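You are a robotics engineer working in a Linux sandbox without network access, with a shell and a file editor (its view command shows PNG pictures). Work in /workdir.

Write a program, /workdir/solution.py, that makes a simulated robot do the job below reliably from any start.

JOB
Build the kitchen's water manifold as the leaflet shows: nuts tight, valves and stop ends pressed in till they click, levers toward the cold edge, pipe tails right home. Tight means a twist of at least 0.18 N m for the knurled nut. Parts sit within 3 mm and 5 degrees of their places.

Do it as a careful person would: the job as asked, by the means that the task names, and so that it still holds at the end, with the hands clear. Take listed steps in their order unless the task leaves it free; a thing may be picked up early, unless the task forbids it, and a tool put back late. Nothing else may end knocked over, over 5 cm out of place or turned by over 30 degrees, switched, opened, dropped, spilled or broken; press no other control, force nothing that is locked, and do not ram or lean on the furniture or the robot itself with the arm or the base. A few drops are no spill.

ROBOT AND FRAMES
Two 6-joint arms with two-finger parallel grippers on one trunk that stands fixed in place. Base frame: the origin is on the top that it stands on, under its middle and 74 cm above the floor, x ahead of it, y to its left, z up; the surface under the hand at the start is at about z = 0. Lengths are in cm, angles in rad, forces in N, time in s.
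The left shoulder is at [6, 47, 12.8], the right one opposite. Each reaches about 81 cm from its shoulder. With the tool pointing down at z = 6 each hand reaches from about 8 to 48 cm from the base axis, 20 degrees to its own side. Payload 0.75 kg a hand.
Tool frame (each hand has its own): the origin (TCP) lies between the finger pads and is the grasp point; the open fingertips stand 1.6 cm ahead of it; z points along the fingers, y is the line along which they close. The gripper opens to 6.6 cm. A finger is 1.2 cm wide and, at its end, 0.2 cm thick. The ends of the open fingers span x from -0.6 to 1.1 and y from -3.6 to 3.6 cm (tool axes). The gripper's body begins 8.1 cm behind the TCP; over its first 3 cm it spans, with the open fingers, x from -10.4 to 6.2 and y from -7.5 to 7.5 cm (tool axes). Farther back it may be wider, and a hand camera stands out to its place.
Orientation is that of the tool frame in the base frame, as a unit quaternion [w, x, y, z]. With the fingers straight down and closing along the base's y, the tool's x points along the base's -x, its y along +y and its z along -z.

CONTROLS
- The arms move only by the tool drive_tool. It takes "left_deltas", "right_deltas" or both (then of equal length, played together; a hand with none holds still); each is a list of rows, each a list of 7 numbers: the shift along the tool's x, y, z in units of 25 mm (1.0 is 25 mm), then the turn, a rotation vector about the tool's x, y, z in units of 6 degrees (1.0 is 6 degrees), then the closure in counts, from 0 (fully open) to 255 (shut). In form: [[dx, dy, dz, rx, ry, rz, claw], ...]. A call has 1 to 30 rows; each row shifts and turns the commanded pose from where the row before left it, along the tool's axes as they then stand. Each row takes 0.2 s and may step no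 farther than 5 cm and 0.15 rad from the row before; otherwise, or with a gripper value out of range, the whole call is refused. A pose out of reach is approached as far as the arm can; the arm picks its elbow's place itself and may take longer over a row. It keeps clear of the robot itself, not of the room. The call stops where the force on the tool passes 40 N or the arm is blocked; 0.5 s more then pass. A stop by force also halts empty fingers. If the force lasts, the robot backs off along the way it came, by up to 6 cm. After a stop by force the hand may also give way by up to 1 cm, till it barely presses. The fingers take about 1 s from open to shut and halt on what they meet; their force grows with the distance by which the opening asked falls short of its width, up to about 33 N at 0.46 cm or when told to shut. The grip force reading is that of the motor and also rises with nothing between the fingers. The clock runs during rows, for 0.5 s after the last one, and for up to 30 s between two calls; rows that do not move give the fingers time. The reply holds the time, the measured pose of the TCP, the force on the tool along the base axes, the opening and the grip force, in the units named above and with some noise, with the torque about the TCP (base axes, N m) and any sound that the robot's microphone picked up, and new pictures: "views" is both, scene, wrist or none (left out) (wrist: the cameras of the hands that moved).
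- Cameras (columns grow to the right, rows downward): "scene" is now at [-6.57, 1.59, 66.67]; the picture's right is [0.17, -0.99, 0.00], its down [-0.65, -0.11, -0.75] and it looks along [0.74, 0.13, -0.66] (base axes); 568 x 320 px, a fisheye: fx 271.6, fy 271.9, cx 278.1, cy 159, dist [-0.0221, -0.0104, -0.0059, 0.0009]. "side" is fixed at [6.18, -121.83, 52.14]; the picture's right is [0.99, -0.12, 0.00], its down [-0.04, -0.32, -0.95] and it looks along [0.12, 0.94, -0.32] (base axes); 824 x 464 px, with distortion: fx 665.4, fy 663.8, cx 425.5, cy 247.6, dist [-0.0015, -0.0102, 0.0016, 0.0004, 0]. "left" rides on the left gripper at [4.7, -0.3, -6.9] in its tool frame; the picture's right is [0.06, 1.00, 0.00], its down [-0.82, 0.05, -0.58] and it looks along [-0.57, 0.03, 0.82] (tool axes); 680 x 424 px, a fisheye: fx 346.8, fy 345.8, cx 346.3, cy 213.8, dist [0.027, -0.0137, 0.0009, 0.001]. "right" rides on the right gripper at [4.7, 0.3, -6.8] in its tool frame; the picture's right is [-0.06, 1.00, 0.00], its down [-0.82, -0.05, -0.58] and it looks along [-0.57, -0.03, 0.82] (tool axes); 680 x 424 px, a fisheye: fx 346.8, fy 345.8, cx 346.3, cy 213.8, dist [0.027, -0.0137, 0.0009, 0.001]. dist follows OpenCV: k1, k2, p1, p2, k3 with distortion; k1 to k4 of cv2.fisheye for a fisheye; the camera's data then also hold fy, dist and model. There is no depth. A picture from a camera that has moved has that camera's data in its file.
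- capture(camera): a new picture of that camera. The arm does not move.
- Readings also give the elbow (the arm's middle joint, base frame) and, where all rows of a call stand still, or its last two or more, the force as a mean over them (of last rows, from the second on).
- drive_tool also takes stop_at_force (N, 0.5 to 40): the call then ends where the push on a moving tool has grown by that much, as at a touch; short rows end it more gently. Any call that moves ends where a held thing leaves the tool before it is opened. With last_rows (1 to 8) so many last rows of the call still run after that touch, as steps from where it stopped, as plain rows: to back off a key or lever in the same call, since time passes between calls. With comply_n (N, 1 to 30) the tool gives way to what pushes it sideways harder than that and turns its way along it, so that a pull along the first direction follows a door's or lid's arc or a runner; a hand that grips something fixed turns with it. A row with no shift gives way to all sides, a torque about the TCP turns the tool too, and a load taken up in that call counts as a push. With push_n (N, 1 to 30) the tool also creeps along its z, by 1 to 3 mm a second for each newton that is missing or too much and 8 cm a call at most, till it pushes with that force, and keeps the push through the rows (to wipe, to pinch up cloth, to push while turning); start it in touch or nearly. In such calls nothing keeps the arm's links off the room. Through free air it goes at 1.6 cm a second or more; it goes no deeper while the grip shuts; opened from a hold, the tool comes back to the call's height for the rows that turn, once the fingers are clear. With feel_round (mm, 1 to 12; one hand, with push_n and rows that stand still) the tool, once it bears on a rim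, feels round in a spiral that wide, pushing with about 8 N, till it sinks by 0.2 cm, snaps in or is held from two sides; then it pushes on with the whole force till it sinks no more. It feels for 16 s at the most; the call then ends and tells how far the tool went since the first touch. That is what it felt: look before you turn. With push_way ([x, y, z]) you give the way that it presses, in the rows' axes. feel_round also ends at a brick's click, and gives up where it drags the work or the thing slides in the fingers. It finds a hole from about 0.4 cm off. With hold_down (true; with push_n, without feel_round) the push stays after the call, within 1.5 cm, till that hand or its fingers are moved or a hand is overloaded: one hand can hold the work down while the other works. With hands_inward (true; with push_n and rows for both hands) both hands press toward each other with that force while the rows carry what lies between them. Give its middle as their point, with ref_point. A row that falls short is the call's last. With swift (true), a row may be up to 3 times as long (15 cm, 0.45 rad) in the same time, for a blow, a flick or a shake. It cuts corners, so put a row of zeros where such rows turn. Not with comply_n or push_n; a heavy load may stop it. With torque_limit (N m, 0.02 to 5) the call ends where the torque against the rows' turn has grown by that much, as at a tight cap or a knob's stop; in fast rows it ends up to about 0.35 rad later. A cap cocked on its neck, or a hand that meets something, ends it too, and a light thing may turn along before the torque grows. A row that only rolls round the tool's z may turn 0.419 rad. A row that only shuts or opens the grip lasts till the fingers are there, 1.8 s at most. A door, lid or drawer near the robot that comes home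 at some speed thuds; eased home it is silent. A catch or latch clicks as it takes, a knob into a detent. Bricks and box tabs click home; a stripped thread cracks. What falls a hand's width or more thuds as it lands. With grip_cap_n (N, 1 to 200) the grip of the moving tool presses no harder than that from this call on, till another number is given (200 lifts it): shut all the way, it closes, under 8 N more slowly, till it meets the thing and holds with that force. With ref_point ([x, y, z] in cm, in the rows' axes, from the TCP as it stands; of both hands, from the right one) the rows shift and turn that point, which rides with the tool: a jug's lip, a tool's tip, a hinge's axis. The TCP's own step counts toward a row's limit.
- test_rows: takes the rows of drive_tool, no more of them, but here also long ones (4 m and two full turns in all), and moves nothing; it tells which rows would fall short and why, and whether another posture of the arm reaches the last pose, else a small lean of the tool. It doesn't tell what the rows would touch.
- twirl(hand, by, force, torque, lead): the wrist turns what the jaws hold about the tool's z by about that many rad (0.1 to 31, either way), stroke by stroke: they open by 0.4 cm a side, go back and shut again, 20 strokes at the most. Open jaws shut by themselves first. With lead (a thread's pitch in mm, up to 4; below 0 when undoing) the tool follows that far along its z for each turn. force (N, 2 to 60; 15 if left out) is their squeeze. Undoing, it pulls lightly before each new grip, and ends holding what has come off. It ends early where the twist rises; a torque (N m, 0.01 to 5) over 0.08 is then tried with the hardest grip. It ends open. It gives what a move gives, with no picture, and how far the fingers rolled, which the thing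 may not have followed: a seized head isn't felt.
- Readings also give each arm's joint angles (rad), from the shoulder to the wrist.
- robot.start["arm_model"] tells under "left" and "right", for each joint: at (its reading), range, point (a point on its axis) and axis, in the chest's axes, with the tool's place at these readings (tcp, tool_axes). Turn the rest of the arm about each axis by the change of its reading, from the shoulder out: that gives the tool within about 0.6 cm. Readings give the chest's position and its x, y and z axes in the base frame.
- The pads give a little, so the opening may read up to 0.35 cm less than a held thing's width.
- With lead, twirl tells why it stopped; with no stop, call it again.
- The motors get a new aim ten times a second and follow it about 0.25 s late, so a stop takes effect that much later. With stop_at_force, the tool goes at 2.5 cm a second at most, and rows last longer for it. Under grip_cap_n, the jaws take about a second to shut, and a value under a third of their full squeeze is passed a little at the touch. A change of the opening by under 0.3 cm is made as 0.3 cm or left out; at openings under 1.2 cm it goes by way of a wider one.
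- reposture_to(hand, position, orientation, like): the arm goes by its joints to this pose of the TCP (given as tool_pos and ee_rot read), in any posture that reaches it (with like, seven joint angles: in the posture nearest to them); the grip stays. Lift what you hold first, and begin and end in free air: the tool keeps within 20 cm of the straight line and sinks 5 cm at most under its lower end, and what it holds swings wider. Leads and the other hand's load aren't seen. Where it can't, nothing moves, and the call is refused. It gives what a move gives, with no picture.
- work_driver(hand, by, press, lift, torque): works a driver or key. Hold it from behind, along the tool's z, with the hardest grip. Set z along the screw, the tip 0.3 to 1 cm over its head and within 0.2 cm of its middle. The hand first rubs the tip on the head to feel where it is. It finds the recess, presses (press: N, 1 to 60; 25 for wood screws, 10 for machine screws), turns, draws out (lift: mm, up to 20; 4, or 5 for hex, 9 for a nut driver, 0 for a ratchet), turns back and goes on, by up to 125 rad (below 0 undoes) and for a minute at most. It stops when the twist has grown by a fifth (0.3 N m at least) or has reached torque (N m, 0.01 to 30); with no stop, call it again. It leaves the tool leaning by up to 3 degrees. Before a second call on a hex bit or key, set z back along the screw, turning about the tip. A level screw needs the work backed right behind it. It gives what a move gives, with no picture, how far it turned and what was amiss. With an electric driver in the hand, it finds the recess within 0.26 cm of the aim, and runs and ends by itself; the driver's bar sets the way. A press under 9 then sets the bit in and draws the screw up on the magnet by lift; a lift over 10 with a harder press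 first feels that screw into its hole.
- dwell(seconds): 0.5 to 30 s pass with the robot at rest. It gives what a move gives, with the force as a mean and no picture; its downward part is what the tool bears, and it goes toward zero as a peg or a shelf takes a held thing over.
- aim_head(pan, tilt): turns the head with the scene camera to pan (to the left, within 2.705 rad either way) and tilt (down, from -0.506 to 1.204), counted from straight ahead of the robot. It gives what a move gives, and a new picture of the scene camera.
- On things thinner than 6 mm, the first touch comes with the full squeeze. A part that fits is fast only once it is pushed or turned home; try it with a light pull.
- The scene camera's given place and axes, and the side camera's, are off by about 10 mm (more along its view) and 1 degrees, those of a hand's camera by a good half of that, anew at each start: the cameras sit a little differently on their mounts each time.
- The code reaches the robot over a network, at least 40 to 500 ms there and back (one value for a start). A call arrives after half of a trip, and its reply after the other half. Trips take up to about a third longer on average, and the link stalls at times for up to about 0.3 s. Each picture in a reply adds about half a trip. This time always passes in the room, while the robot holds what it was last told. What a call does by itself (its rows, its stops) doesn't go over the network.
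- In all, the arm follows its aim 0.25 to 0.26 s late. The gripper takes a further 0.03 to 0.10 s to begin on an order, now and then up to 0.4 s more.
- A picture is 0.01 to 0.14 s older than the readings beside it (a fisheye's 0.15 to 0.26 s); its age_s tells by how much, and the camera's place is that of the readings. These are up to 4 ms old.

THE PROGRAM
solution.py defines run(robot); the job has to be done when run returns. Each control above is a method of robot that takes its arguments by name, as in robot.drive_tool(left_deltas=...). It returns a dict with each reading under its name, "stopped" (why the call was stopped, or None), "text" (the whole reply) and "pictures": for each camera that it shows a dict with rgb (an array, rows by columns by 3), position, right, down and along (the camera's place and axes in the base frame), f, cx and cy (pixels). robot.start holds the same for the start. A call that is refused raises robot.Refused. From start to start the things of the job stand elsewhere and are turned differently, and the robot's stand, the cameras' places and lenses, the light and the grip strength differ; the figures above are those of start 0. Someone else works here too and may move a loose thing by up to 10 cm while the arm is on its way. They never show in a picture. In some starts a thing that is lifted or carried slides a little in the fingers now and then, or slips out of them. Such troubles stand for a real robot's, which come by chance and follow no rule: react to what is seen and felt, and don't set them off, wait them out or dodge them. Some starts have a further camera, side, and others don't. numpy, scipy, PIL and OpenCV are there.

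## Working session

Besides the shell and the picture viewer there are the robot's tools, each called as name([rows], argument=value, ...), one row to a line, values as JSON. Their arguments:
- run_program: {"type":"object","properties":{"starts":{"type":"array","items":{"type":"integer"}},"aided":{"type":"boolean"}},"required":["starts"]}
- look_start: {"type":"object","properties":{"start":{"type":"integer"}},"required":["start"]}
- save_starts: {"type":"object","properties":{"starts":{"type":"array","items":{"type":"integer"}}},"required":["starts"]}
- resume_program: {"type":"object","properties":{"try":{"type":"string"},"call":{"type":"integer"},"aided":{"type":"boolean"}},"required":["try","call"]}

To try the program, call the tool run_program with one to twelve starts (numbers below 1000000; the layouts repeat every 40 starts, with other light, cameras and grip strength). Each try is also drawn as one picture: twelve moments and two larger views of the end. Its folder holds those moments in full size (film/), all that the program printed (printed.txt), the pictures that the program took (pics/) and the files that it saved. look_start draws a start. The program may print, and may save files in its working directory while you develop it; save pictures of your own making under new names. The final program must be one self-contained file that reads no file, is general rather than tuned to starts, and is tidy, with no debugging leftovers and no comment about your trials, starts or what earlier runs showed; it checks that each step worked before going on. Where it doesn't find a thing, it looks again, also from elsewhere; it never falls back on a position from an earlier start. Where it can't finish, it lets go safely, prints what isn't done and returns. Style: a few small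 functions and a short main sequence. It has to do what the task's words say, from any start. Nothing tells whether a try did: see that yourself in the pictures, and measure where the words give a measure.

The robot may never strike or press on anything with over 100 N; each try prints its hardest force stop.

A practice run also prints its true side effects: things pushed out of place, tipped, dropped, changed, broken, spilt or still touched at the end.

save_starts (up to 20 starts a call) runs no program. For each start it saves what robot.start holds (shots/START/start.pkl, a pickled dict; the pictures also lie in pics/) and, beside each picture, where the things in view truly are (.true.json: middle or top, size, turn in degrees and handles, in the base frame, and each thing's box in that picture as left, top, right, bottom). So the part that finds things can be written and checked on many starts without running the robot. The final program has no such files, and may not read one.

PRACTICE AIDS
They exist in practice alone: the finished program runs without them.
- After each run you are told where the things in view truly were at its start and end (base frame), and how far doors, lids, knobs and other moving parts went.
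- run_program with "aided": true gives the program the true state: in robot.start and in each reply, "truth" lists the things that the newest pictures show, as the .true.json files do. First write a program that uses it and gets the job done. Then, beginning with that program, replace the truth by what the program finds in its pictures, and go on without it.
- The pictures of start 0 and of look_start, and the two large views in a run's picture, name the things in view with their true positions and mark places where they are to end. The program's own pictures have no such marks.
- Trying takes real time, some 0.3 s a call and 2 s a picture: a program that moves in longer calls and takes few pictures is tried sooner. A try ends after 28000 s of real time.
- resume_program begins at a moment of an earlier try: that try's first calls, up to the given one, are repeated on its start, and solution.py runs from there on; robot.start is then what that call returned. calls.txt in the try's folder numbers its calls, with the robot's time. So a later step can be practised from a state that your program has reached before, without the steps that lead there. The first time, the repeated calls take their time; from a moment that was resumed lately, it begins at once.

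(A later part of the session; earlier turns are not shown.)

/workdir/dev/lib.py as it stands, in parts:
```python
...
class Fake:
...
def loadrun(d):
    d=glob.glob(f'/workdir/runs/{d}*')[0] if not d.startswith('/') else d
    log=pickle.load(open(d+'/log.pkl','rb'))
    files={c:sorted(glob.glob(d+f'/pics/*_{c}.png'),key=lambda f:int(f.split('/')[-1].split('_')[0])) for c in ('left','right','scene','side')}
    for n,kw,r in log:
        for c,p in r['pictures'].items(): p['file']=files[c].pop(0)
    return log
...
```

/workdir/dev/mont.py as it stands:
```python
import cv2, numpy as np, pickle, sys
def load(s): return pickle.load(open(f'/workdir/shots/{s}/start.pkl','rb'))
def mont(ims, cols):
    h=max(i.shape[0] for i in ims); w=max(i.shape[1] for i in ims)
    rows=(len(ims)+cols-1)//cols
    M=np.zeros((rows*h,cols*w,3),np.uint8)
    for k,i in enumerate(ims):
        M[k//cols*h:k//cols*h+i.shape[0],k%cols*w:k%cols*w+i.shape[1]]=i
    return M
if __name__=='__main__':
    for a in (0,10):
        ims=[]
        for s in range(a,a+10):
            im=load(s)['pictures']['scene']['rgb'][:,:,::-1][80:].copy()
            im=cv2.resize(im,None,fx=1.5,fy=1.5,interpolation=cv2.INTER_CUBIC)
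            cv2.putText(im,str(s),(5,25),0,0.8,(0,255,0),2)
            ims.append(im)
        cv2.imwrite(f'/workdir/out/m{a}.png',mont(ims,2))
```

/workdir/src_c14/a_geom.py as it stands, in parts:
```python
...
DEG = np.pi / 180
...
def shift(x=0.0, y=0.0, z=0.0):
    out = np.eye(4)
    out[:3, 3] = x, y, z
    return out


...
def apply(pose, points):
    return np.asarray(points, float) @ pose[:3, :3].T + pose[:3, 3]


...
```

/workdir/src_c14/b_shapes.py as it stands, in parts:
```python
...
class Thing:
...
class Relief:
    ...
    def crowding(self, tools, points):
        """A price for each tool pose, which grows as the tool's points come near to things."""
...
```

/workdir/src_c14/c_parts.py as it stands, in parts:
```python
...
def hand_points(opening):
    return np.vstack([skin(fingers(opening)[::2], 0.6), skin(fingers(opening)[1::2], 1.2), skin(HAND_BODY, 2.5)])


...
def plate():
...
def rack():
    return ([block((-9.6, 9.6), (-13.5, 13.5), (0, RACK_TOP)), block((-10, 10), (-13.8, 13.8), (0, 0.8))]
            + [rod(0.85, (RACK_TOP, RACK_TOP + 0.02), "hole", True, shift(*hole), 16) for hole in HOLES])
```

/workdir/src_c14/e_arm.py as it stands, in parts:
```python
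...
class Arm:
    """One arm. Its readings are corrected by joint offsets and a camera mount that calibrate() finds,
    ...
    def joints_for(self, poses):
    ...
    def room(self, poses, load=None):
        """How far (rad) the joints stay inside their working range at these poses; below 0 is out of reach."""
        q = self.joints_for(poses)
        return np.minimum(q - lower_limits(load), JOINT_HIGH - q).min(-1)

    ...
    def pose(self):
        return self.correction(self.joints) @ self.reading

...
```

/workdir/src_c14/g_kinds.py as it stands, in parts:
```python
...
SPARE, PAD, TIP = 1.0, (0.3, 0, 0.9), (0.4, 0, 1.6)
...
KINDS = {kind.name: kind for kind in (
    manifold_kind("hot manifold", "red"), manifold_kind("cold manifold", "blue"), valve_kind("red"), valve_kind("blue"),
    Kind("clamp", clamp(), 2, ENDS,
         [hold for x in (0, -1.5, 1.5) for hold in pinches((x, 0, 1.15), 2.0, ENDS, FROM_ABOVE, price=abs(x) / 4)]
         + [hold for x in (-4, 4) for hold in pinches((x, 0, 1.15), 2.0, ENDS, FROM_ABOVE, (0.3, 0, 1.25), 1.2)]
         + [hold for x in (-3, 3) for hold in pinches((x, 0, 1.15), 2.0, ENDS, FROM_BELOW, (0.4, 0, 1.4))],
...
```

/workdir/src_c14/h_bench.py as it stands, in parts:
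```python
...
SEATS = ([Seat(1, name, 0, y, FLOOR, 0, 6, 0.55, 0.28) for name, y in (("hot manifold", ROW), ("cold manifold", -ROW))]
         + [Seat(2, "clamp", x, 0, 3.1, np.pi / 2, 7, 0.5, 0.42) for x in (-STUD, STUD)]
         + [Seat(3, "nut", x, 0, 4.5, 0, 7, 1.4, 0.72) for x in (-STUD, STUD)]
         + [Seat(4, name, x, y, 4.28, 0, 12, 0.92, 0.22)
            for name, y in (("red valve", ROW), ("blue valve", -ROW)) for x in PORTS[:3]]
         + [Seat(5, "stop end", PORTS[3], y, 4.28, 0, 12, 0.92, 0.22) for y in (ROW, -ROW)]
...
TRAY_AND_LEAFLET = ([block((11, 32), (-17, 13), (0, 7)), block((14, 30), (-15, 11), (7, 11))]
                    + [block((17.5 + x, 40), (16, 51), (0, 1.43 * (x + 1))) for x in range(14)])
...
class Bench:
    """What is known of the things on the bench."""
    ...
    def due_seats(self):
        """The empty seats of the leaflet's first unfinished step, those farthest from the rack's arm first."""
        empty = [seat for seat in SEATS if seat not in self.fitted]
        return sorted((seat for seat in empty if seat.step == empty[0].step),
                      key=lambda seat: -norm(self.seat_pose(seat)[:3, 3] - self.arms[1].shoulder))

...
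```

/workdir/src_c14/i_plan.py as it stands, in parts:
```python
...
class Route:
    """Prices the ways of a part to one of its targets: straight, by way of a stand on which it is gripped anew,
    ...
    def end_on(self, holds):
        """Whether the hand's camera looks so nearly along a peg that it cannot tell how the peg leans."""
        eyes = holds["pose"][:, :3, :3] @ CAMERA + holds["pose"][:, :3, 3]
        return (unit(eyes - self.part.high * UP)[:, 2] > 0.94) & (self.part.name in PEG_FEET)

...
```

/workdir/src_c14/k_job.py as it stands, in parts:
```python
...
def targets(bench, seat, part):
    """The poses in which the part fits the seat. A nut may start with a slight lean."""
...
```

```bash
cd /workdir; cat dev/lib.py; cat dev/_res.py; cat dev/logger.py | head -80; python3 - <<'E'
import pickle
st=pickle.load(open('shots/2/start.pkl','rb'))
for j in st['arm_model']['right']['joints'] if 'joints' in st['arm_model']['right'] else st['arm_model']['right']: print(j)
E
ls runs/036_start242/film
```

```text
import glob, pickle, sys, json
sys.path.insert(0,'/workdir/dev')
for _f in sorted(glob.glob("/workdir/src/[a-x]_*.py")): exec(compile(open(_f).read(),_f,'exec'))
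from mont import mont, load
np.set_printoptions(precision=2, suppress=True, linewidth=200)
class Fake:
    def __init__(s,start): s.start=start
def loadrun(d):
    d=glob.glob(f'/workdir/runs/{d}*')[0] if not d.startswith('/') else d
    log=pickle.load(open(d+'/log.pkl','rb'))
    files={c:sorted(glob.glob(d+f'/pics/*_{c}.png'),key=lambda f:int(f.split('/')[-1].split('_')[0])) for c in ('left','right','scene','side')}
    for n,kw,r in log:
        for c,p in r['pictures'].items(): p['file']=files[c].pop(0)
    return log
def mkview(arm,r):
    p=r['pictures'][arm.side]
    if 'rgb' not in p: p['rgb']=cv2.imread(p['file'])[:,:,::-1]
    arm.take(r); return View(arm)
def overlay(view,things,others=(),zoom=1,crop=None,reach=0.1,gamma=.75):
    im=(255*(view.rgb[:,:,::-1]/255)**gamma).astype(np.uint8); im=cv2.resize(im,None,fx=zoom,fy=zoom,interpolation=cv2.INTER_CUBIC); P=[]
    for t in things:
        e=Edges(view,t,[o for o in list(things)+list(others) if o is not t]); e.seek(t.pose,reach); uv=view.pixels(apply(t.pose,e.points)); P.append(uv)
        m=np.full(len(uv),9.); m[e.found]=e.misses(t.pose)
        for u,k in zip(uv,m): cv2.circle(im,(int((u[0]+.5)*zoom),int((u[1]+.5)*zoom)),1 if zoom>1.5 else 0,(0,255,0) if abs(k)<1.2 else (255,0,255),-1)
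    if crop:
        c=(view.pixels(np.mean([apply(t.pose,np.vstack([s.corners for s in t.solids])).mean(0) for t in things],0))*zoom)
        im=cv2.getRectSubPix(im,crop,(float(c[0]),float(c[1])))
    return im
def save(ims,cols,name='a'): cv2.imwrite(f'/workdir/out/{name}.png',mont(ims,cols))
def note(*a): print(*a)
def runviews(d,first=0,last=10**9,n=None):
    log=loadrun(d); st=log[0][2]; arms={s:Arm(Fake(st),s) for s in ('left','right')}
    cal=pickle.load(open(glob.glob(f'/workdir/runs/{d}*')[0]+'/cal.pkl','rb'))
    for s,a in arms.items(): a.offsets,a.mount=cal[s]
    V=[]
    todo=[(i,s,r) for i,(m,kw,r) in enumerate(log) for s in r['pictures'] if s in arms and first<i<=last and m!='capture']
    for i,s,r in todo[-(n or 0):]: v=mkview(arms[s],r); v.call=i; V.append(v)
    return V,cal,log
def ortho(v,pose,xr,yr,res=.02,gamma=.7,grid=1):
    X=np.stack(np.meshgrid(np.arange(xr[0],xr[1],res),np.arange(yr[1],yr[0],-res),[0.]),-1)[:,:,0]
    o=cv2.remap(v.rgb,v.pixels(apply(pose,X)).astype(np.float32),None,cv2.INTER_CUBIC); o=(255*np.clip(o/255,0,1)**gamma).astype(np.uint8)[:,:,::-1].copy()
    for x in np.arange(np.ceil(xr[0]),xr[1],grid):
        u=int((x-xr[0])/res); cv2.putText(o,'%g'%x,(u-4,12),0,.35,(0,255,0))
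        for y in np.arange(np.ceil(yr[0]),yr[1],grid): cv2.circle(o,(u,int((yr[1]-y)/res)),1,(0,255,0),-1)
    for y in np.arange(np.ceil(yr[0]),yr[1],grid): cv2.putText(o,'%g'%y,(0,int((yr[1]-y)/res)+3),0,.35,(0,255,0))
    return o
U=np.array([DEG]*3+[1]*3)
def main(robot):
    B=restore(robot,'032_start233/ck846.pkl'); B.failures=1
    for k in range(4):
        try:
            work(B); B.failures=0
        except Mishap as m:
            note('MISHAP',m); B.failures+=1
        checkpoint(B)
        if len(B.fitted)>=12: break
    clear_hands(B,False)

import pickle, sys, time, traceback
np.set_printoptions(precision=2, suppress=True, linewidth=200)
class Logger:
    def __init__(s,robot):
        s._r=robot; s.start=robot.start; s.Refused=robot.Refused; s.log=[('start',{},s.strip(robot.start))]; s.truth=robot.start.get('truth'); s.n=0
    def strip(s,r):
        r=dict(r); r['pictures']={k:{a:b for a,b in v.items() if a!='rgb'} for k,v in r.get('pictures',{}).items()}; return r
    def __getattr__(s,n):
        def f(**kw):
            r=getattr(s._r,n)(**kw); s.log.append((n,kw,s.strip(r))); s.truth=r.get('truth',s.truth); s.n+=1; return r
        return f
    def save(s): pickle.dump(s.log,open('log.pkl','wb'))
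LOG=[]
def run(robot):
    robot=Logger(robot); LOG.append(robot)
    try: main(robot)
    except Exception: note('CRASH',traceback.format_exc()); print(traceback.format_exc()[-500:])
    finally: robot.save(); print('calls',robot.n,'cpu %.0f'%time.process_time())
def note(*a):
    with open('notes.txt','a') as f: print(LOG[0].n+LOG[0].n0,*[round(float(x),2) if isinstance(x,(float,np.floating)) else x for x in a],file=f)
def checkpoint(B):
    if not B.rack: return
    r=B.arms[0].robot; T=lambda t:(t.name,t.pose)
    pickle.dump(dict(arms=[{k:getattr(a,k) for k in ('offsets','mount','trim','claw','command','aim','lead','known','hold','width')}|{'held':B.loose.index(a.held) if a.held else None} for a in B.arms],plate=B.plate.pose,rack=B.rack.pose,behind=B.fixtures[1].pose,loose=[T(t) for t in B.loose],fitted={SEATS.index(s):T(t) for s,t in B.fitted.items()}),open('ck%d.pkl'%(r.n+r.n0),'wb'))
    note('checkpoint',len(B.fitted),'t=%.0f'%B.arms[0].robot.log[-1][2]['time'],'cpu=%.0f'%time.process_time()); r.save()
Logger.n0=0
def restore(robot,f):
    d=pickle.load(open('/workdir/runs/'+f,'rb')); arms=[Arm(robot,'left'),Arm(robot,'right')]; robot.n0=int(f.split('ck')[-1][:-4])
    B=Bench(arms); B.plate=Thing('plate',plate(),d['plate']); B.rack=Thing('rack',rack(),d['rack']); B.fixtures.append(Thing('behind',TRAY_AND_LEAFLET,d['behind']))
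    B.loose=[Thing(n,KINDS[n].solids,p) for n,p in d['loose']]; B.fitted={SEATS[k]:Thing(n,KINDS[n].solids,p) for k,(n,p) in d['fitted'].items()}
    for a,s in zip(arms,d['arms']): a.__dict__.update(s); a.held=None if s['held'] is None else B.loose[s['held']]
    pickle.dump({a.side:(a.offsets,a.mount) for a in arms}|{'plate':B.plate.pose},open('cal.pkl','wb'))
    return B
def calibrated(B):
    pickle.dump({a.side:(a.offsets,a.mount) for a in B.arms}|{'plate':B.plate.pose},open('cal.pkl','wb')); note('calibrated')
U=np.array([DEG]*3+[1]*3)
at
range
point
axis
slides
tcp
tool_axes
00_0s.png
01_69s.png
02_137s.png
03_248s.png
04_382s.png
05_586s.png
06_957s.png
07_1178s.png
08_1457s.png
09_1803s.png
10_2220s.png
11_2697s.png
```

```bash
cd /workdir; python3 - <<'E'
import pickle
st=pickle.load(open('shots/2/start.pkl','rb'))
print(st['arm_model']['right']['range'])
E
ls runs/036_start242/pics | grep -E "^(0*)?[0-9]+_right" | wc -l; cd dev; cat t6.py
```

```text
[[-3.05433, 3.05433], [-1.81514, 1.22173], [0.0, 0.0], [0.03491, 3.10669], [-3.05433, 3.05433], [-1.8326, 2.19911], [-3.05433, 3.05433]]
224
from lib import *
# t6.py RUN:call[,call] ... : wrist pictures (centre crop)
ims=[]
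for arg in sys.argv[1:]:
    run,cs=arg.split(':'); log=loadrun(run)
    for c in map(int,cs.split(',')):
        for s,p in log[c][2]['pictures'].items():
            im=cv2.imread(p['file'])[40:400,130:560].copy(); cv2.putText(im,f'{run[-3:]} {c} {s}',(5,20),0,.6,(0,255,0),2); ims.append(im)
save(ims,3)
```

```bash
cd /workdir/dev; timeout 200 python3 t6.py 036_start242:647 2>&1 | tail -3
```

```text
(no output)
```

View /workdir/out/a.png

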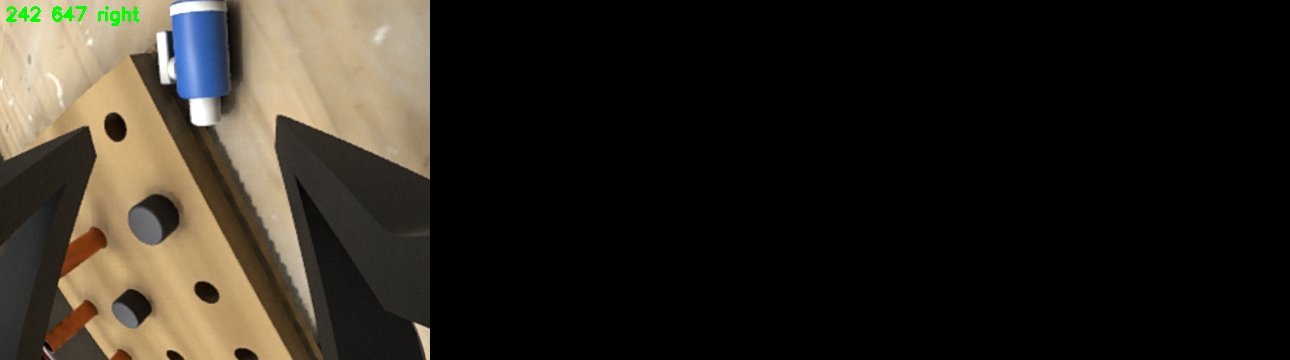

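View /workdir/runs/036_start242/film/11_2697s.png

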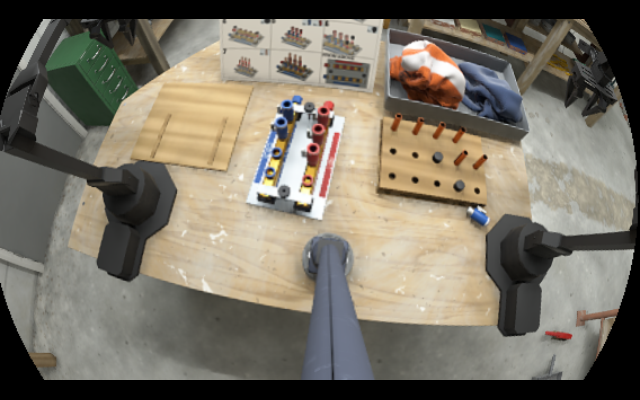

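```bash
cd /workdir/dev; cat ../src/b_shapes.py | sed -n 1,125p; cat > t80.py <<'E'
from lib import *
def bench_at(run,ck):
    d=pickle.load(open(f'/workdir/runs/{run}/ck{ck}.pkl','rb')); log=loadrun(run); st=log[0][2]; arms=[Arm(Fake(st),s) for s in ('left','right')]
    B=Bench(arms); B.plate=Thing('plate',plate(),d['plate']); B.rack=Thing('rack',rack(),d['rack']); B.fixtures.append(Thing('behind',TRAY_AND_LEAFLET,d['behind']))
    B.loose=[Thing(n,KINDS[n].solids,p) for n,p in d['loose']]; B.fitted={SEATS[k]:Thing(n,KINDS[n].solids,p) for k,(n,p) in d['fitted'].items()}
    for a,s in zip(arms,d['arms']): a.__dict__.update(s); a.held=None if s['held'] is None else B.loose[s['held']]
    return B
if __name__=='__main__':
    B=bench_at(sys.argv[1],sys.argv[2]); part=[p for p in B.loose if p.name==sys.argv[3]][0]; print(part.pose)
    R=Route(B,part,targets(B,B.due_seats()[0],part)); arm=B.arms[1]; H=R.kind.holds
    tools=part.pose@H['pose']; lean=np.arccos(np.clip(-tools[:,2,2],-1,1)); room=np.minimum(arm.room(tools),arm.room(shift(z=2.5)@tools)); eo=R.end_on(H)
    for k in np.flatnonzero(lean<1.0):
        cr=R.relief.crowding(tools[k:k+1],hand_points(H['width'][k]+SPARE))[0]
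        if room[k]>-0.25: print(k,H['width'][k],apply(H['pose'][k],PAD),'lean %.0f room %.2f crowd %.1f'%(lean[k]/DEG,room[k],cr),eo[k],arm.joints_for(tools[k]))
E
timeout 300 python3 t80.py 036_start242 701 "blue valve" | head -120
```

```text
# ---------------------------------------------------------------- shapes

COLOURS = {"red": (200, 45, 45), "blue": (45, 85, 170), "copper": (165, 75, 35), "brass": (190, 140, 30),
           "white": (200, 200, 200), "black": (45, 45, 45), "hole": (5, 5, 5), "wood": (200, 165, 115)}


class Solid:
    """A convex piece of a thing. Its outline is sought in the pictures unless it is not sharp."""

    def __init__(self, corners, colour=None, sharp=True):
        self.corners, self.colour, self.sharp = np.array(corners, float), colour, sharp and colour is not None
        self.faces = np.unique(ConvexHull(self.corners).equations.round(5), axis=0)
        self.middle = self.corners.mean(0)
        self.radius = norm(self.corners - self.middle, axis=1).max()

    def distance(self, points):
        return (points @ self.faces[:, :3].T + self.faces[:, 3]).max(-1)

    def entry(self, eye, rays):
        """How far each ray runs before it meets the solid."""
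        near = np.flatnonzero(norm(np.cross(rays, self.middle - eye), axis=1) < self.radius)
        slope = rays[near] @ self.faces[:, :3].T + 1e-12
        run = -(self.faces[:, :3] @ eye + self.faces[:, 3]) / slope
        enter, leave = np.where(slope < 0, run, 0).max(1), np.where(slope > 0, run, np.inf).min(1)
        out = np.full(len(rays), np.inf)
        out[near] = np.where(enter < leave, enter, np.inf)
        return out

    def outline(self, eye, spacing):
        """Points on the outline as seen from the eye, and the outward normals there."""
        look = unit(self.middle - eye)
        offsets = self.corners - eye
        if (offsets @ look).min() < 0.1:
            return np.zeros((0, 3)), np.zeros((0, 3))
        flat = offsets @ np.linalg.svd(look[None])[2][1:].T / (offsets @ look)[:, None]
        ring = cv2.convexHull(flat.astype(np.float32), returnPoints=False).ravel()
        first, second = self.corners[ring], self.corners[np.roll(ring, -1)]
        across = np.cross(unit(first - eye), unit(second - eye))
        run = np.r_[0, np.cumsum(norm(across, axis=1))]
        side, share = np.divmod(np.interp(np.arange(spacing / 2, run[-1], spacing), run, np.arange(len(run))), 1)
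        side = side.astype(int)
        normals = unit(across * -np.sign(across @ look)[:, None])
        return first[side] + share[:, None] * (second - first)[side], normals[side]


def block(xs, ys, zs, colour=None, sharp=True):
    return Solid([(x, y, z) for x in xs for y in ys for z in zs], colour, sharp)


def rod(radius, zs, colour=None, sharp=True, at=np.eye(4), sides=24):
    """A round solid, with one radius or with one for each height."""
    angles = np.arange(sides) * 2 * np.pi / sides
    return Solid(apply(at, [(r * np.cos(a), r * np.sin(a), z) for a in angles for r, z in np.broadcast(radius, zs)]),
                 colour, sharp)


class Thing:
    def __init__(self, name, solids, pose):
        self.name, self.solids, self.pose = name, solids, pose
        corners = np.vstack([solid.corners for solid in solids])
        self.low, self.high = corners.min(0), corners.max(0)

    def at(self, pose):
        return Thing(self.name, self.solids, pose)

    def distance(self, points, colour=None):
        local = apply(inv(self.pose), points)
        return np.min([s.distance(local) for s in self.solids if colour in (None, s.colour)], axis=0)


def skin(solids, spacing):
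    """Points all over the solids, about this far apart."""
    points = [solid.corners for solid in solids]
    for corners in points[:]:
        pairs = corners[ConvexHull(corners).simplices[:, [[0, 1], [1, 2], [2, 0]]].reshape(-1, 2)]
        points += [np.linspace(a, b, 2 + int(norm(b - a) / spacing)) for a, b in pairs]
    points = np.vstack(points)
    return points[np.unique(np.round(points / spacing), axis=0, return_index=True)[1]]


def joined(things):
    """The things as one, in the frame of the first."""
    first = things[0]
    return Thing(first.name, [Solid(apply(inv(first.pose) @ thing.pose, solid.corners), solid.colour, solid.sharp)
                              for thing in things for solid in thing.solids], first.pose)


class Relief:
    """The height of whatever stands on the bench, cell by cell."""
    CELL, CORNER, SIZE = 0.15, np.float32([-20, -75]), (640, 1000)

    def __init__(self, things):
        self.tops = {0: np.zeros(self.SIZE[::-1], np.float32)}
        pieces = [apply(thing.pose, solid.corners) for thing in things for solid in thing.solids]
        for corners in sorted(pieces, key=lambda corners: corners[:, 2].max()):
            cv2.fillConvexPoly(self.tops[0], cv2.convexHull(self.cells(corners)), corners[:, 2].max())

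    def cells(self, points):
        return np.clip((points[..., :2] - self.CORNER) / self.CELL, 0, np.float32(self.SIZE) - 1).astype(np.int32)

    def headroom(self, points, margin=0):
        """How high each point is above the highest thing within the margin."""
        if margin not in self.tops:
            size = 2 * round(margin / self.CELL) + 1
            self.tops[margin] = cv2.dilate(self.tops[0], cv2.getStructuringElement(cv2.MORPH_ELLIPSE, (size, size)))
        cells = self.cells(points)
        return points[..., 2] - self.tops[margin][cells[..., 1], cells[..., 0]]

    def crowding(self, tools, points):
        """A price for each tool pose, which grows as the tool's points come near to things."""
        prices, points = np.zeros(len(tools)), np.float32(points)
        for chunk in np.array_split(np.arange(len(tools)), 1 + len(tools) // 500):
            placed = points @ np.float32(tools[chunk, :3, :3].swapaxes(1, 2)) + np.float32(tools[chunk, None, :3, 3])
            placed[..., 2] += 0.15 + 0.15 * np.minimum(points[:, 2], 0)
            for margin, price in (0.9, 0.15), (0.6, 0.4), (0.3, 1.2), (0.15, 3), (0, np.inf):
                near = self.headroom(placed, margin).min(1) < 0
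                chunk, placed = chunk[near], placed[near]
                prices[chunk] = price
        return prices


[[  0.03  -0.9   -0.43  15.54]
 [  0.03   0.43  -0.9  -31.32]
 [  1.     0.01   0.03   1.17]
 [  0.     0.     0.     1.  ]]
142 2.6 [0.  0.  2.8] lean 44 room 0.17 crowd inf False [ 1.79  0.02  2.63 -0.61  1.15  1.12]
143 2.6 [0.  0.  2.8] lean 46 room 0.03 crowd inf False [ 1.97 -0.07  2.77 -0.77  1.07  1.36]
144 2.6 [0.  0.  2.8] lean 47 room 0.32 crowd inf False [ 1.63  0.14  2.48 -0.47  1.26  0.96]
178 2.6 [0.  0.  2.8] lean 44 room 0.16 crowd inf False [ 1.8   0.01  2.64 -0.6   1.15 -2.01]
179 2.6 [0.  0.  2.8] lean 46 room 0.01 crowd inf False [ 1.99 -0.08  2.79 -0.76  1.07 -1.77]
180 2.6 [0.  0.  2.8] lean 47 room 0.30 crowd inf False [ 1.65  0.13  2.5  -0.46  1.26 -2.18]
215 2.6 [0.   0.   5.75] lean 2 room 0.02 crowd inf False [ 0.97 -0.49  2.78  0.03  0.89 -0.15]
217 2.6 [0.   0.   5.75] lean 13 room -0.13 crowd inf False [ 0.87 -0.77  2.93  0.12  0.77 -0.3 ]
219 2.6 [0.   0.   5.75] lean 17 room 0.17 crowd inf False [ 1.01 -0.24  2.63 -0.    1.05 -0.09]
221 2.6 [0.   0.   5.75] lean 14 room 0.02 crowd inf False [ 1.36 -0.45  2.78 -0.27  0.93  0.44]
223 2.6 [0.   0.   5.75] lean 19 room -0.13 crowd inf False [ 1.5  -0.72  2.93 -0.4   0.84  0.62]
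224 2.6 [0.   0.   5.75] lean 22 room 0.16 crowd inf False [ 1.29 -0.21  2.64 -0.2   1.07  0.34]
226 2.6 [0.   0.   5.75] lean 29 room 0.04 crowd inf False [ 1.68 -0.28  2.76 -0.46  1.04  0.89]
228 2.6 [0.   0.   5.75] lean 32 room -0.10 crowd inf False [ 1.91 -0.45  2.9  -0.61  1.    1.16]
229 2.6 [0.   0.   5.75] lean 34 room 0.18 crowd inf False [ 1.52 -0.09  2.62 -0.34  1.14  0.71]
231 2.6 [0.   0.   5.75] lean 44 room 0.10 crowd inf False [ 1.88 -0.04  2.7  -0.54  1.16  1.17]
233 2.6 [0.   0.   5.75] lean 46 room -0.03 crowd inf False [ 2.12 -0.13  2.83 -0.66  1.11  1.42]
234 2.6 [0.   0.   5.75] lean 47 room 0.23 crowd inf False [ 1.7   0.08  2.57 -0.43  1.25  1.  ]
265 2.6 [0.   0.   5.75] lean 46 room 0.18 crowd inf False [0.2  0.04 2.62 0.48 1.22 1.92]
267 2.6 [0.   0.   5.75] lean 47 room 0.07 crowd inf False [-0.03 -0.02  2.73  0.6   1.16  1.69]
270 2.6 [0.   0.   5.75] lean 31 room 0.11 crowd inf False [ 0.35 -0.2   2.69  0.42  1.1   2.12]
272 2.6 [0.   0.   5.75] lean 33 room -0.02 crowd inf False [ 0.1  -0.31  2.82  0.58  1.05  1.82]
275 2.6 [0.   0.   5.75] lean 16 room 0.04 crowd inf False [ 0.6  -0.4   2.76  0.29  0.98  2.46]
277 2.6 [0.   0.   5.75] lean 20 room -0.09 crowd inf False [ 0.35 -0.6   2.89  0.47  0.92  2.13]
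280 2.6 [0.   0.   5.75] lean 2 room -0.01 crowd inf False [ 0.96 -0.52  2.79  0.03  0.9   2.99]
282 2.6 [0.   0.   5.75] lean 13 room -0.14 crowd inf False [ 0.85 -0.8   2.94  0.12  0.79  2.82]
284 2.6 [0.   0.   5.75] lean 17 room -0.07 crowd inf False [ 1.01 -0.27  2.65 -0.    1.06  3.05]
286 2.6 [0.   0.   5.75] lean 14 room 0.00 crowd inf False [ 1.37 -0.48  2.8  -0.27  0.94 -2.7 ]
287 2.6 [0.   0.   5.75] lean 19 room -0.15 crowd inf False [ 1.52 -0.75  2.95 -0.4   0.86 -2.51]
289 2.6 [0.   0.   5.75] lean 22 room 0.15 crowd inf False [ 1.29 -0.24  2.65 -0.19  1.08 -2.8 ]
290 2.6 [0.   0.   5.75] lean 29 room 0.03 crowd inf False [ 1.7  -0.3   2.77 -0.45  1.05 -2.24]
291 2.6 [0.   0.   5.75] lean 32 room -0.11 crowd inf False [ 1.94 -0.46  2.91 -0.6   1.01 -1.96]
293 2.6 [0.   0.   5.75] lean 34 room 0.17 crowd inf False [ 1.54 -0.11  2.63 -0.33  1.15 -2.42]
294 2.6 [0.   0.   5.75] lean 44 room 0.08 crowd inf False [ 1.91 -0.05  2.72 -0.53  1.16 -1.96]
295 2.6 [0.   0.   5.75] lean 46 room -0.05 crowd inf False [ 2.15 -0.13  2.85 -0.64  1.11 -1.71]
297 2.6 [0.   0.   5.75] lean 47 room 0.21 crowd inf False [ 1.72  0.07  2.59 -0.41  1.25 -2.13]
331 2.6 [0.   0.   5.75] lean 47 room 0.08 crowd inf False [ 0.   -0.02  2.72  0.62  1.17 -1.44]
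333 2.6 [0.   0.   5.75] lean 48 room 0.31 crowd inf False [ 0.41  0.15  2.49  0.38  1.31 -1.05]
336 2.6 [0.   0.   5.75] lean 33 room -0.01 crowd inf False [ 0.13 -0.3   2.81  0.59  1.04 -1.3 ]
340 2.6 [0.   0.   5.75] lean 20 room -0.08 crowd inf False [ 0.39 -0.58  2.88  0.48  0.9  -0.99]
343 3.6 [-0.27 -0.38  3.  ] lean 25 room 0.17 crowd inf False [ 0.53 -0.17  2.63  0.43  1.   -0.85]
345 3.6 [-0.26 -0.38  2.92] lean 28 room 0.02 crowd inf False [ 0.35 -0.3   2.78  0.63  0.9  -1.15]
347 3.6 [-0.26 -0.38  3.08] lean 30 room 0.31 crowd inf False [ 0.66 -0.01  2.49  0.28  1.14 -0.67]
349 3.6 [-0.29 -0.44  3.  ] lean 13 room 0.13 crowd inf False [ 0.72 -0.29  2.67  0.27  0.89 -0.56]
351 3.6 [-0.28 -0.44  2.92] lean 18 room -0.03 crowd inf False [ 0.57 -0.47  2.83  0.48  0.75 -0.84]
353 3.6 [-0.28 -0.44  3.08] lean 21 room 0.27 crowd inf False [ 0.82 -0.1   2.53  0.16  1.07 -0.4 ]
355 3.6 [-0.3 -0.5  3. ] lean 2 room 0.10 crowd inf False [ 0.96 -0.35  2.7   0.03  0.83 -0.15]
357 3.6 [-0.29 -0.5   2.92] lean 13 room -0.06 crowd inf False [ 0.89 -0.58  2.86  0.13  0.64 -0.3 ]
359 3.6 [-0.29 -0.5   3.08] lean 17 room 0.25 crowd inf False [ 1.   -0.14  2.55 -0.01  1.03 -0.09]
361 3.6 [-0.29 -0.56  3.  ] lean 12 room 0.09 crowd inf False [ 1.23 -0.34  2.71 -0.24  0.84  0.29]
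363 3.6 [-0.28 -0.56  2.92] lean 17 room -0.08 crowd inf False [ 1.27 -0.57  2.88 -0.35  0.66  0.4 ]
365 3.6 [-0.28 -0.56  3.08] lean 20 room 0.24 crowd inf False [ 1.19 -0.13  2.56 -0.18  1.04  0.23]
367 3.6 [-0.27 -0.62  3.  ] lean 23 room 0.10 crowd inf False [ 1.47 -0.26  2.7  -0.45  0.93  0.68]
369 3.6 [-0.26 -0.62  2.92] lean 26 room -0.07 crowd inf False [ 1.6  -0.44  2.87 -0.65  0.81  0.92]
371 3.6 [-0.26 -0.62  3.08] lean 29 room 0.25 crowd inf False [ 1.37 -0.07  2.55 -0.32  1.09  0.54]
372 3.6 [-0.27 -0.38  3.  ] lean 25 room 0.15 crowd inf False [ 0.51 -0.19  2.65  0.42  1.    2.28]
374 3.6 [-0.26 -0.38  2.92] lean 28 room 0.01 crowd inf False [ 0.32 -0.32  2.79  0.63  0.91  1.98]
376 3.6 [-0.26 -0.38  3.08] lean 30 room 0.29 crowd inf False [ 0.65 -0.03  2.51  0.28  1.15  2.47]
378 3.6 [-0.29 -0.44  3.  ] lean 13 room 0.11 crowd inf False [ 0.71 -0.31  2.69  0.27  0.9   2.58]
380 3.6 [-0.28 -0.44  2.92] lean 18 room -0.05 crowd inf False [ 0.55 -0.49  2.85  0.48  0.76  2.28]
382 3.6 [-0.28 -0.44  3.08] lean 21 room 0.23 crowd inf False [ 0.81 -0.12  2.54  0.15  1.07  2.73]
384 3.6 [-0.3 -0.5  3. ] lean 2 room -0.00 crowd inf False [ 0.96 -0.38  2.72  0.03  0.84  2.98]
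386 3.6 [-0.29 -0.5   2.92] lean 13 room -0.08 crowd inf False [ 0.88 -0.6   2.88  0.13  0.65  2.83]
388 3.6 [-0.29 -0.5   3.08] lean 17 room -0.07 crowd inf False [ 1.   -0.16  2.57 -0.01  1.03  3.05]
390 3.6 [-0.29 -0.56  3.  ] lean 12 room 0.07 crowd inf False [ 1.23 -0.37  2.73 -0.24  0.85 -2.85]
392 3.6 [-0.28 -0.56  2.92] lean 17 room -0.09 crowd inf False [ 1.27 -0.59  2.89 -0.35  0.67 -2.74]
394 3.6 [-0.28 -0.56  3.08] lean 20 room 0.05 crowd inf False [ 1.2  -0.15  2.57 -0.17  1.04 -2.91]
396 3.6 [-0.27 -0.62  3.  ] lean 23 room 0.08 crowd inf False [ 1.48 -0.28  2.72 -0.45  0.93 -2.46]
398 3.6 [-0.26 -0.62  2.92] lean 26 room -0.08 crowd inf False [ 1.61 -0.46  2.88 -0.64  0.82 -2.21]
400 3.6 [-0.26 -0.62  3.08] lean 29 room 0.23 crowd inf False [ 1.38 -0.09  2.57 -0.32  1.09 -2.6 ]
403 1.5 [0.  0.  0.3] lean 2 room 0.18 crowd inf False [ 1.01 -0.27  2.62  0.03  0.82 -0.11]
406 1.5 [0.  0.  0.3] lean 14 room 0.18 crowd inf False [ 1.3  -0.24  2.62 -0.3   0.86  0.4 ]
409 1.5 [0.  0.  0.3] lean 29 room 0.20 crowd inf False [ 1.54 -0.11  2.6  -0.53  0.99  0.81]
412 1.5 [0.  0.  0.3] lean 44 room 0.24 crowd inf False [ 1.72  0.07  2.56 -0.65  1.14  1.08]
429 1.5 [0.  0.  0.3] lean 46 room 0.31 crowd inf False [0.38 0.13 2.49 0.6  1.21 2.02]
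432 1.5 [0.  0.  0.3] lean 31 room 0.25 crowd inf False [ 0.52 -0.06  2.55  0.51  1.06  2.23]
435 1.5 [0.  0.  0.3] lean 16 room 0.19 crowd inf False [ 0.73 -0.21  2.61  0.33  0.91  2.56]
438 1.5 [0.  0.  0.3] lean 2 room -0.05 crowd inf False [ 1.01 -0.29  2.64  0.03  0.83  3.03]
441 1.5 [0.  0.  0.3] lean 14 room 0.16 crowd inf False [ 1.3  -0.26  2.64 -0.3   0.86 -2.73]
444 1.5 [0.  0.  0.3] lean 29 room 0.18 crowd inf False [ 1.55 -0.13  2.62 -0.53  0.99 -2.33]
447 1.5 [0.  0.  0.3] lean 44 room 0.23 crowd inf False [ 1.73  0.06  2.57 -0.64  1.14 -2.05]
466 1.5 [0.  0.  0.3] lean 46 room 0.33 crowd inf False [ 0.39  0.14  2.47  0.61  1.22 -1.12]
469 1.5 [0.  0.  0.3] lean 31 room 0.26 crowd inf False [ 0.54 -0.05  2.54  0.51  1.05 -0.9 ]
472 1.5 [0.  0.  0.3] lean 16 room 0.21 crowd inf False [ 0.75 -0.19  2.59  0.33  0.91 -0.58]
```

```bash
cd /workdir; sed -n 1,86p src/c_parts.py
```

```text
# ---------------------------------------------------------------- the parts, each in its own frame

def fingers(opening):
    solids = []
    for side in (1, -1):
        tip = [(0.93, -0.03, 1.6), (-0.1, -0.03, 1.6), (0.93, 0.15, 1.5), (-0.1, 0.15, 1.5)]
        waist = [(1.44, 1.6, -1.4), (-1.25, 0.31, -1.4), (1.3, 0.0, -1.4), (-1.0, 1.6, -1.4)]
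        root = [(2.5, 4.2, -6.2), (-3.1, 0.85, -6.2), (2.0, 0.6, -6.2), (-2.5, 4.2, -6.2)]
        for corners, sharp in ((tip + waist, True), (waist + root, False)):
            solids.append(Solid([(x, side * (opening / 2 + y), z) for x, y, z in corners], "black", sharp))
    return solids


HAND_BODY = [block((-3.5, 3.5), (-7.5, 7.5), (-11, -8.1)), block((3, 6.2), (-2, 2), (-11, -5.5)),
             block((-10.4, -3.5), (-3, 3), (-14, -10.3)), rod(4.5, (-24, -11), sides=8)]


@cache
def hand_points(opening):
    return np.vstack([skin(fingers(opening)[::2], 0.6), skin(fingers(opening)[1::2], 1.2), skin(HAND_BODY, 2.5)])


PORTS, ROW, STUD, FLOOR = (-7.2, -2.4, 2.4, 7.2), 4.0, 10.8, 1.4


def plate():
    solids = [block((-13.5, 13.5), (-8.5, 8.5), (0, 0.8), "white", False)]
    for side, colour in ((1, "red"), (-1, "blue")):
        solids += [block((-8.5, 8.5), side * np.array(ys), (0.8, 0.82), colour) for ys in ((2.6, 5.4), (6.7, 8.1))]
        solids.append(rod(0.3, (0.8, 5.4), "white", False, shift(x=side * STUD), 8))
        for xs in (9.6, 12.1), (-12.1, -9.6):
            solids += [block(xs, side * (ROW + np.array(ys)), (0.8, top), "black", False)
                       for ys, top in (((-2, -1.35), 2.8), ((-1.35, 1.35), FLOOR), ((1.35, 2), 2.8))]
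        solids += [block(xs, side * (ROW + np.array([-2, 2])), (0.8, top), "black", False)
                   for xs, top in (((-12.5, -12.1), 1.7), ((12.1, 12.5), 2.8))]
    return solids


def manifold(colour):
    section = [(a * y, 1.3 + b * z) for a in (1, -1) for b in (1, -1) for y, z in ((1.3, 0.87), (0.87, 1.3))]
    along = shift(z=1.3) @ turn(y=np.pi / 2) @ turn(z=np.pi / 6)
    solids = [Solid([(x, y, z) for x in (-12, 12) for y, z in section], "brass"),
              rod(0.75, (-13.2, -12), "brass", False, along, 8), rod(1.3, (-15.25, -13.2), colour, True, along, 6)]
    for x in PORTS:
        solids += [rod(1.19, (3.85, 4.3), colour, True, shift(x)), rod(1.05, (2.6, 3.85), "brass", False, shift(x), 12),
                   rod(0.79, (4.3, 4.31), "hole", False, shift(x), 8)]
    return solids


def clamp():
    solids = [block((-5.8, 5.8), (-1, 1), (1.38, 1.4), "white"), block((-5.8, 5.8), (-1, 1), (0.92, 1.38)),
              block((-5.4, 5.4), (-1, 1), (0.9, 0.92), "white"), rod(0.35, (1.4, 1.41), "hole"), rod(0.35, (0.89, 0.9), "hole")]
    for xs in (-5.8, -5.4), (5.4, 5.8):
        solids += [block(xs, (-1, 1), (0.02, 0.92)), block(xs, (-1, 1), (0, 0.02), "white")]
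    return solids


def nut():
    return [rod(1.245, (0.5, 1.6), "black"), rod(0.7, (0, 0.5), "black"), rod(0.31, (1.6, 1.61), "hole"),
            rod(0.31, (-0.01, 0), "hole")]


LEVER = [block((-0.35, 0.35), (-2.35, -1.8), (2.15, 4.75), "white"), block((-0.35, 0.35), (-1.8, -1.2), (2.5, 3.3), "white", False)]


def valve(colour):
    return [rod(0.75, (0, 1.5), "white"), rod(1.27, (1.5, 5.4), colour), rod(1.32, (5.4, 5.85), "white"),
            rod(1.27, (5.85, 6), colour), rod(0.79, (6, 6.01), "hole"), *LEVER]


def stop_end():
    return [rod((1.19, 1.19, 1.09), (1.4, 2.9, 3), "black"), rod((0.6, 0.75, 0.75), (0, 0.15, 1.4), "black")]


def pipe():
    return [rod(0.755, (0, 7), "copper"), rod(0.65, (7, 7.01), "hole"), rod(0.65, (-0.01, 0), "hole")]


HOLES, RACK_TOP = [(6.4 * i, 5.4 * k) for i in range(-1, 2) for k in range(-2, 3) if (i, k) != (1, -2)], 2.5


def rack():
    return ([block((-9.6, 9.6), (-13.5, 13.5), (0, RACK_TOP)), block((-10, 10), (-13.8, 13.8), (0, 0.8))]
            + [rod(0.85, (RACK_TOP, RACK_TOP + 0.02), "hole", True, shift(*hole), 16) for hole in HOLES])
```

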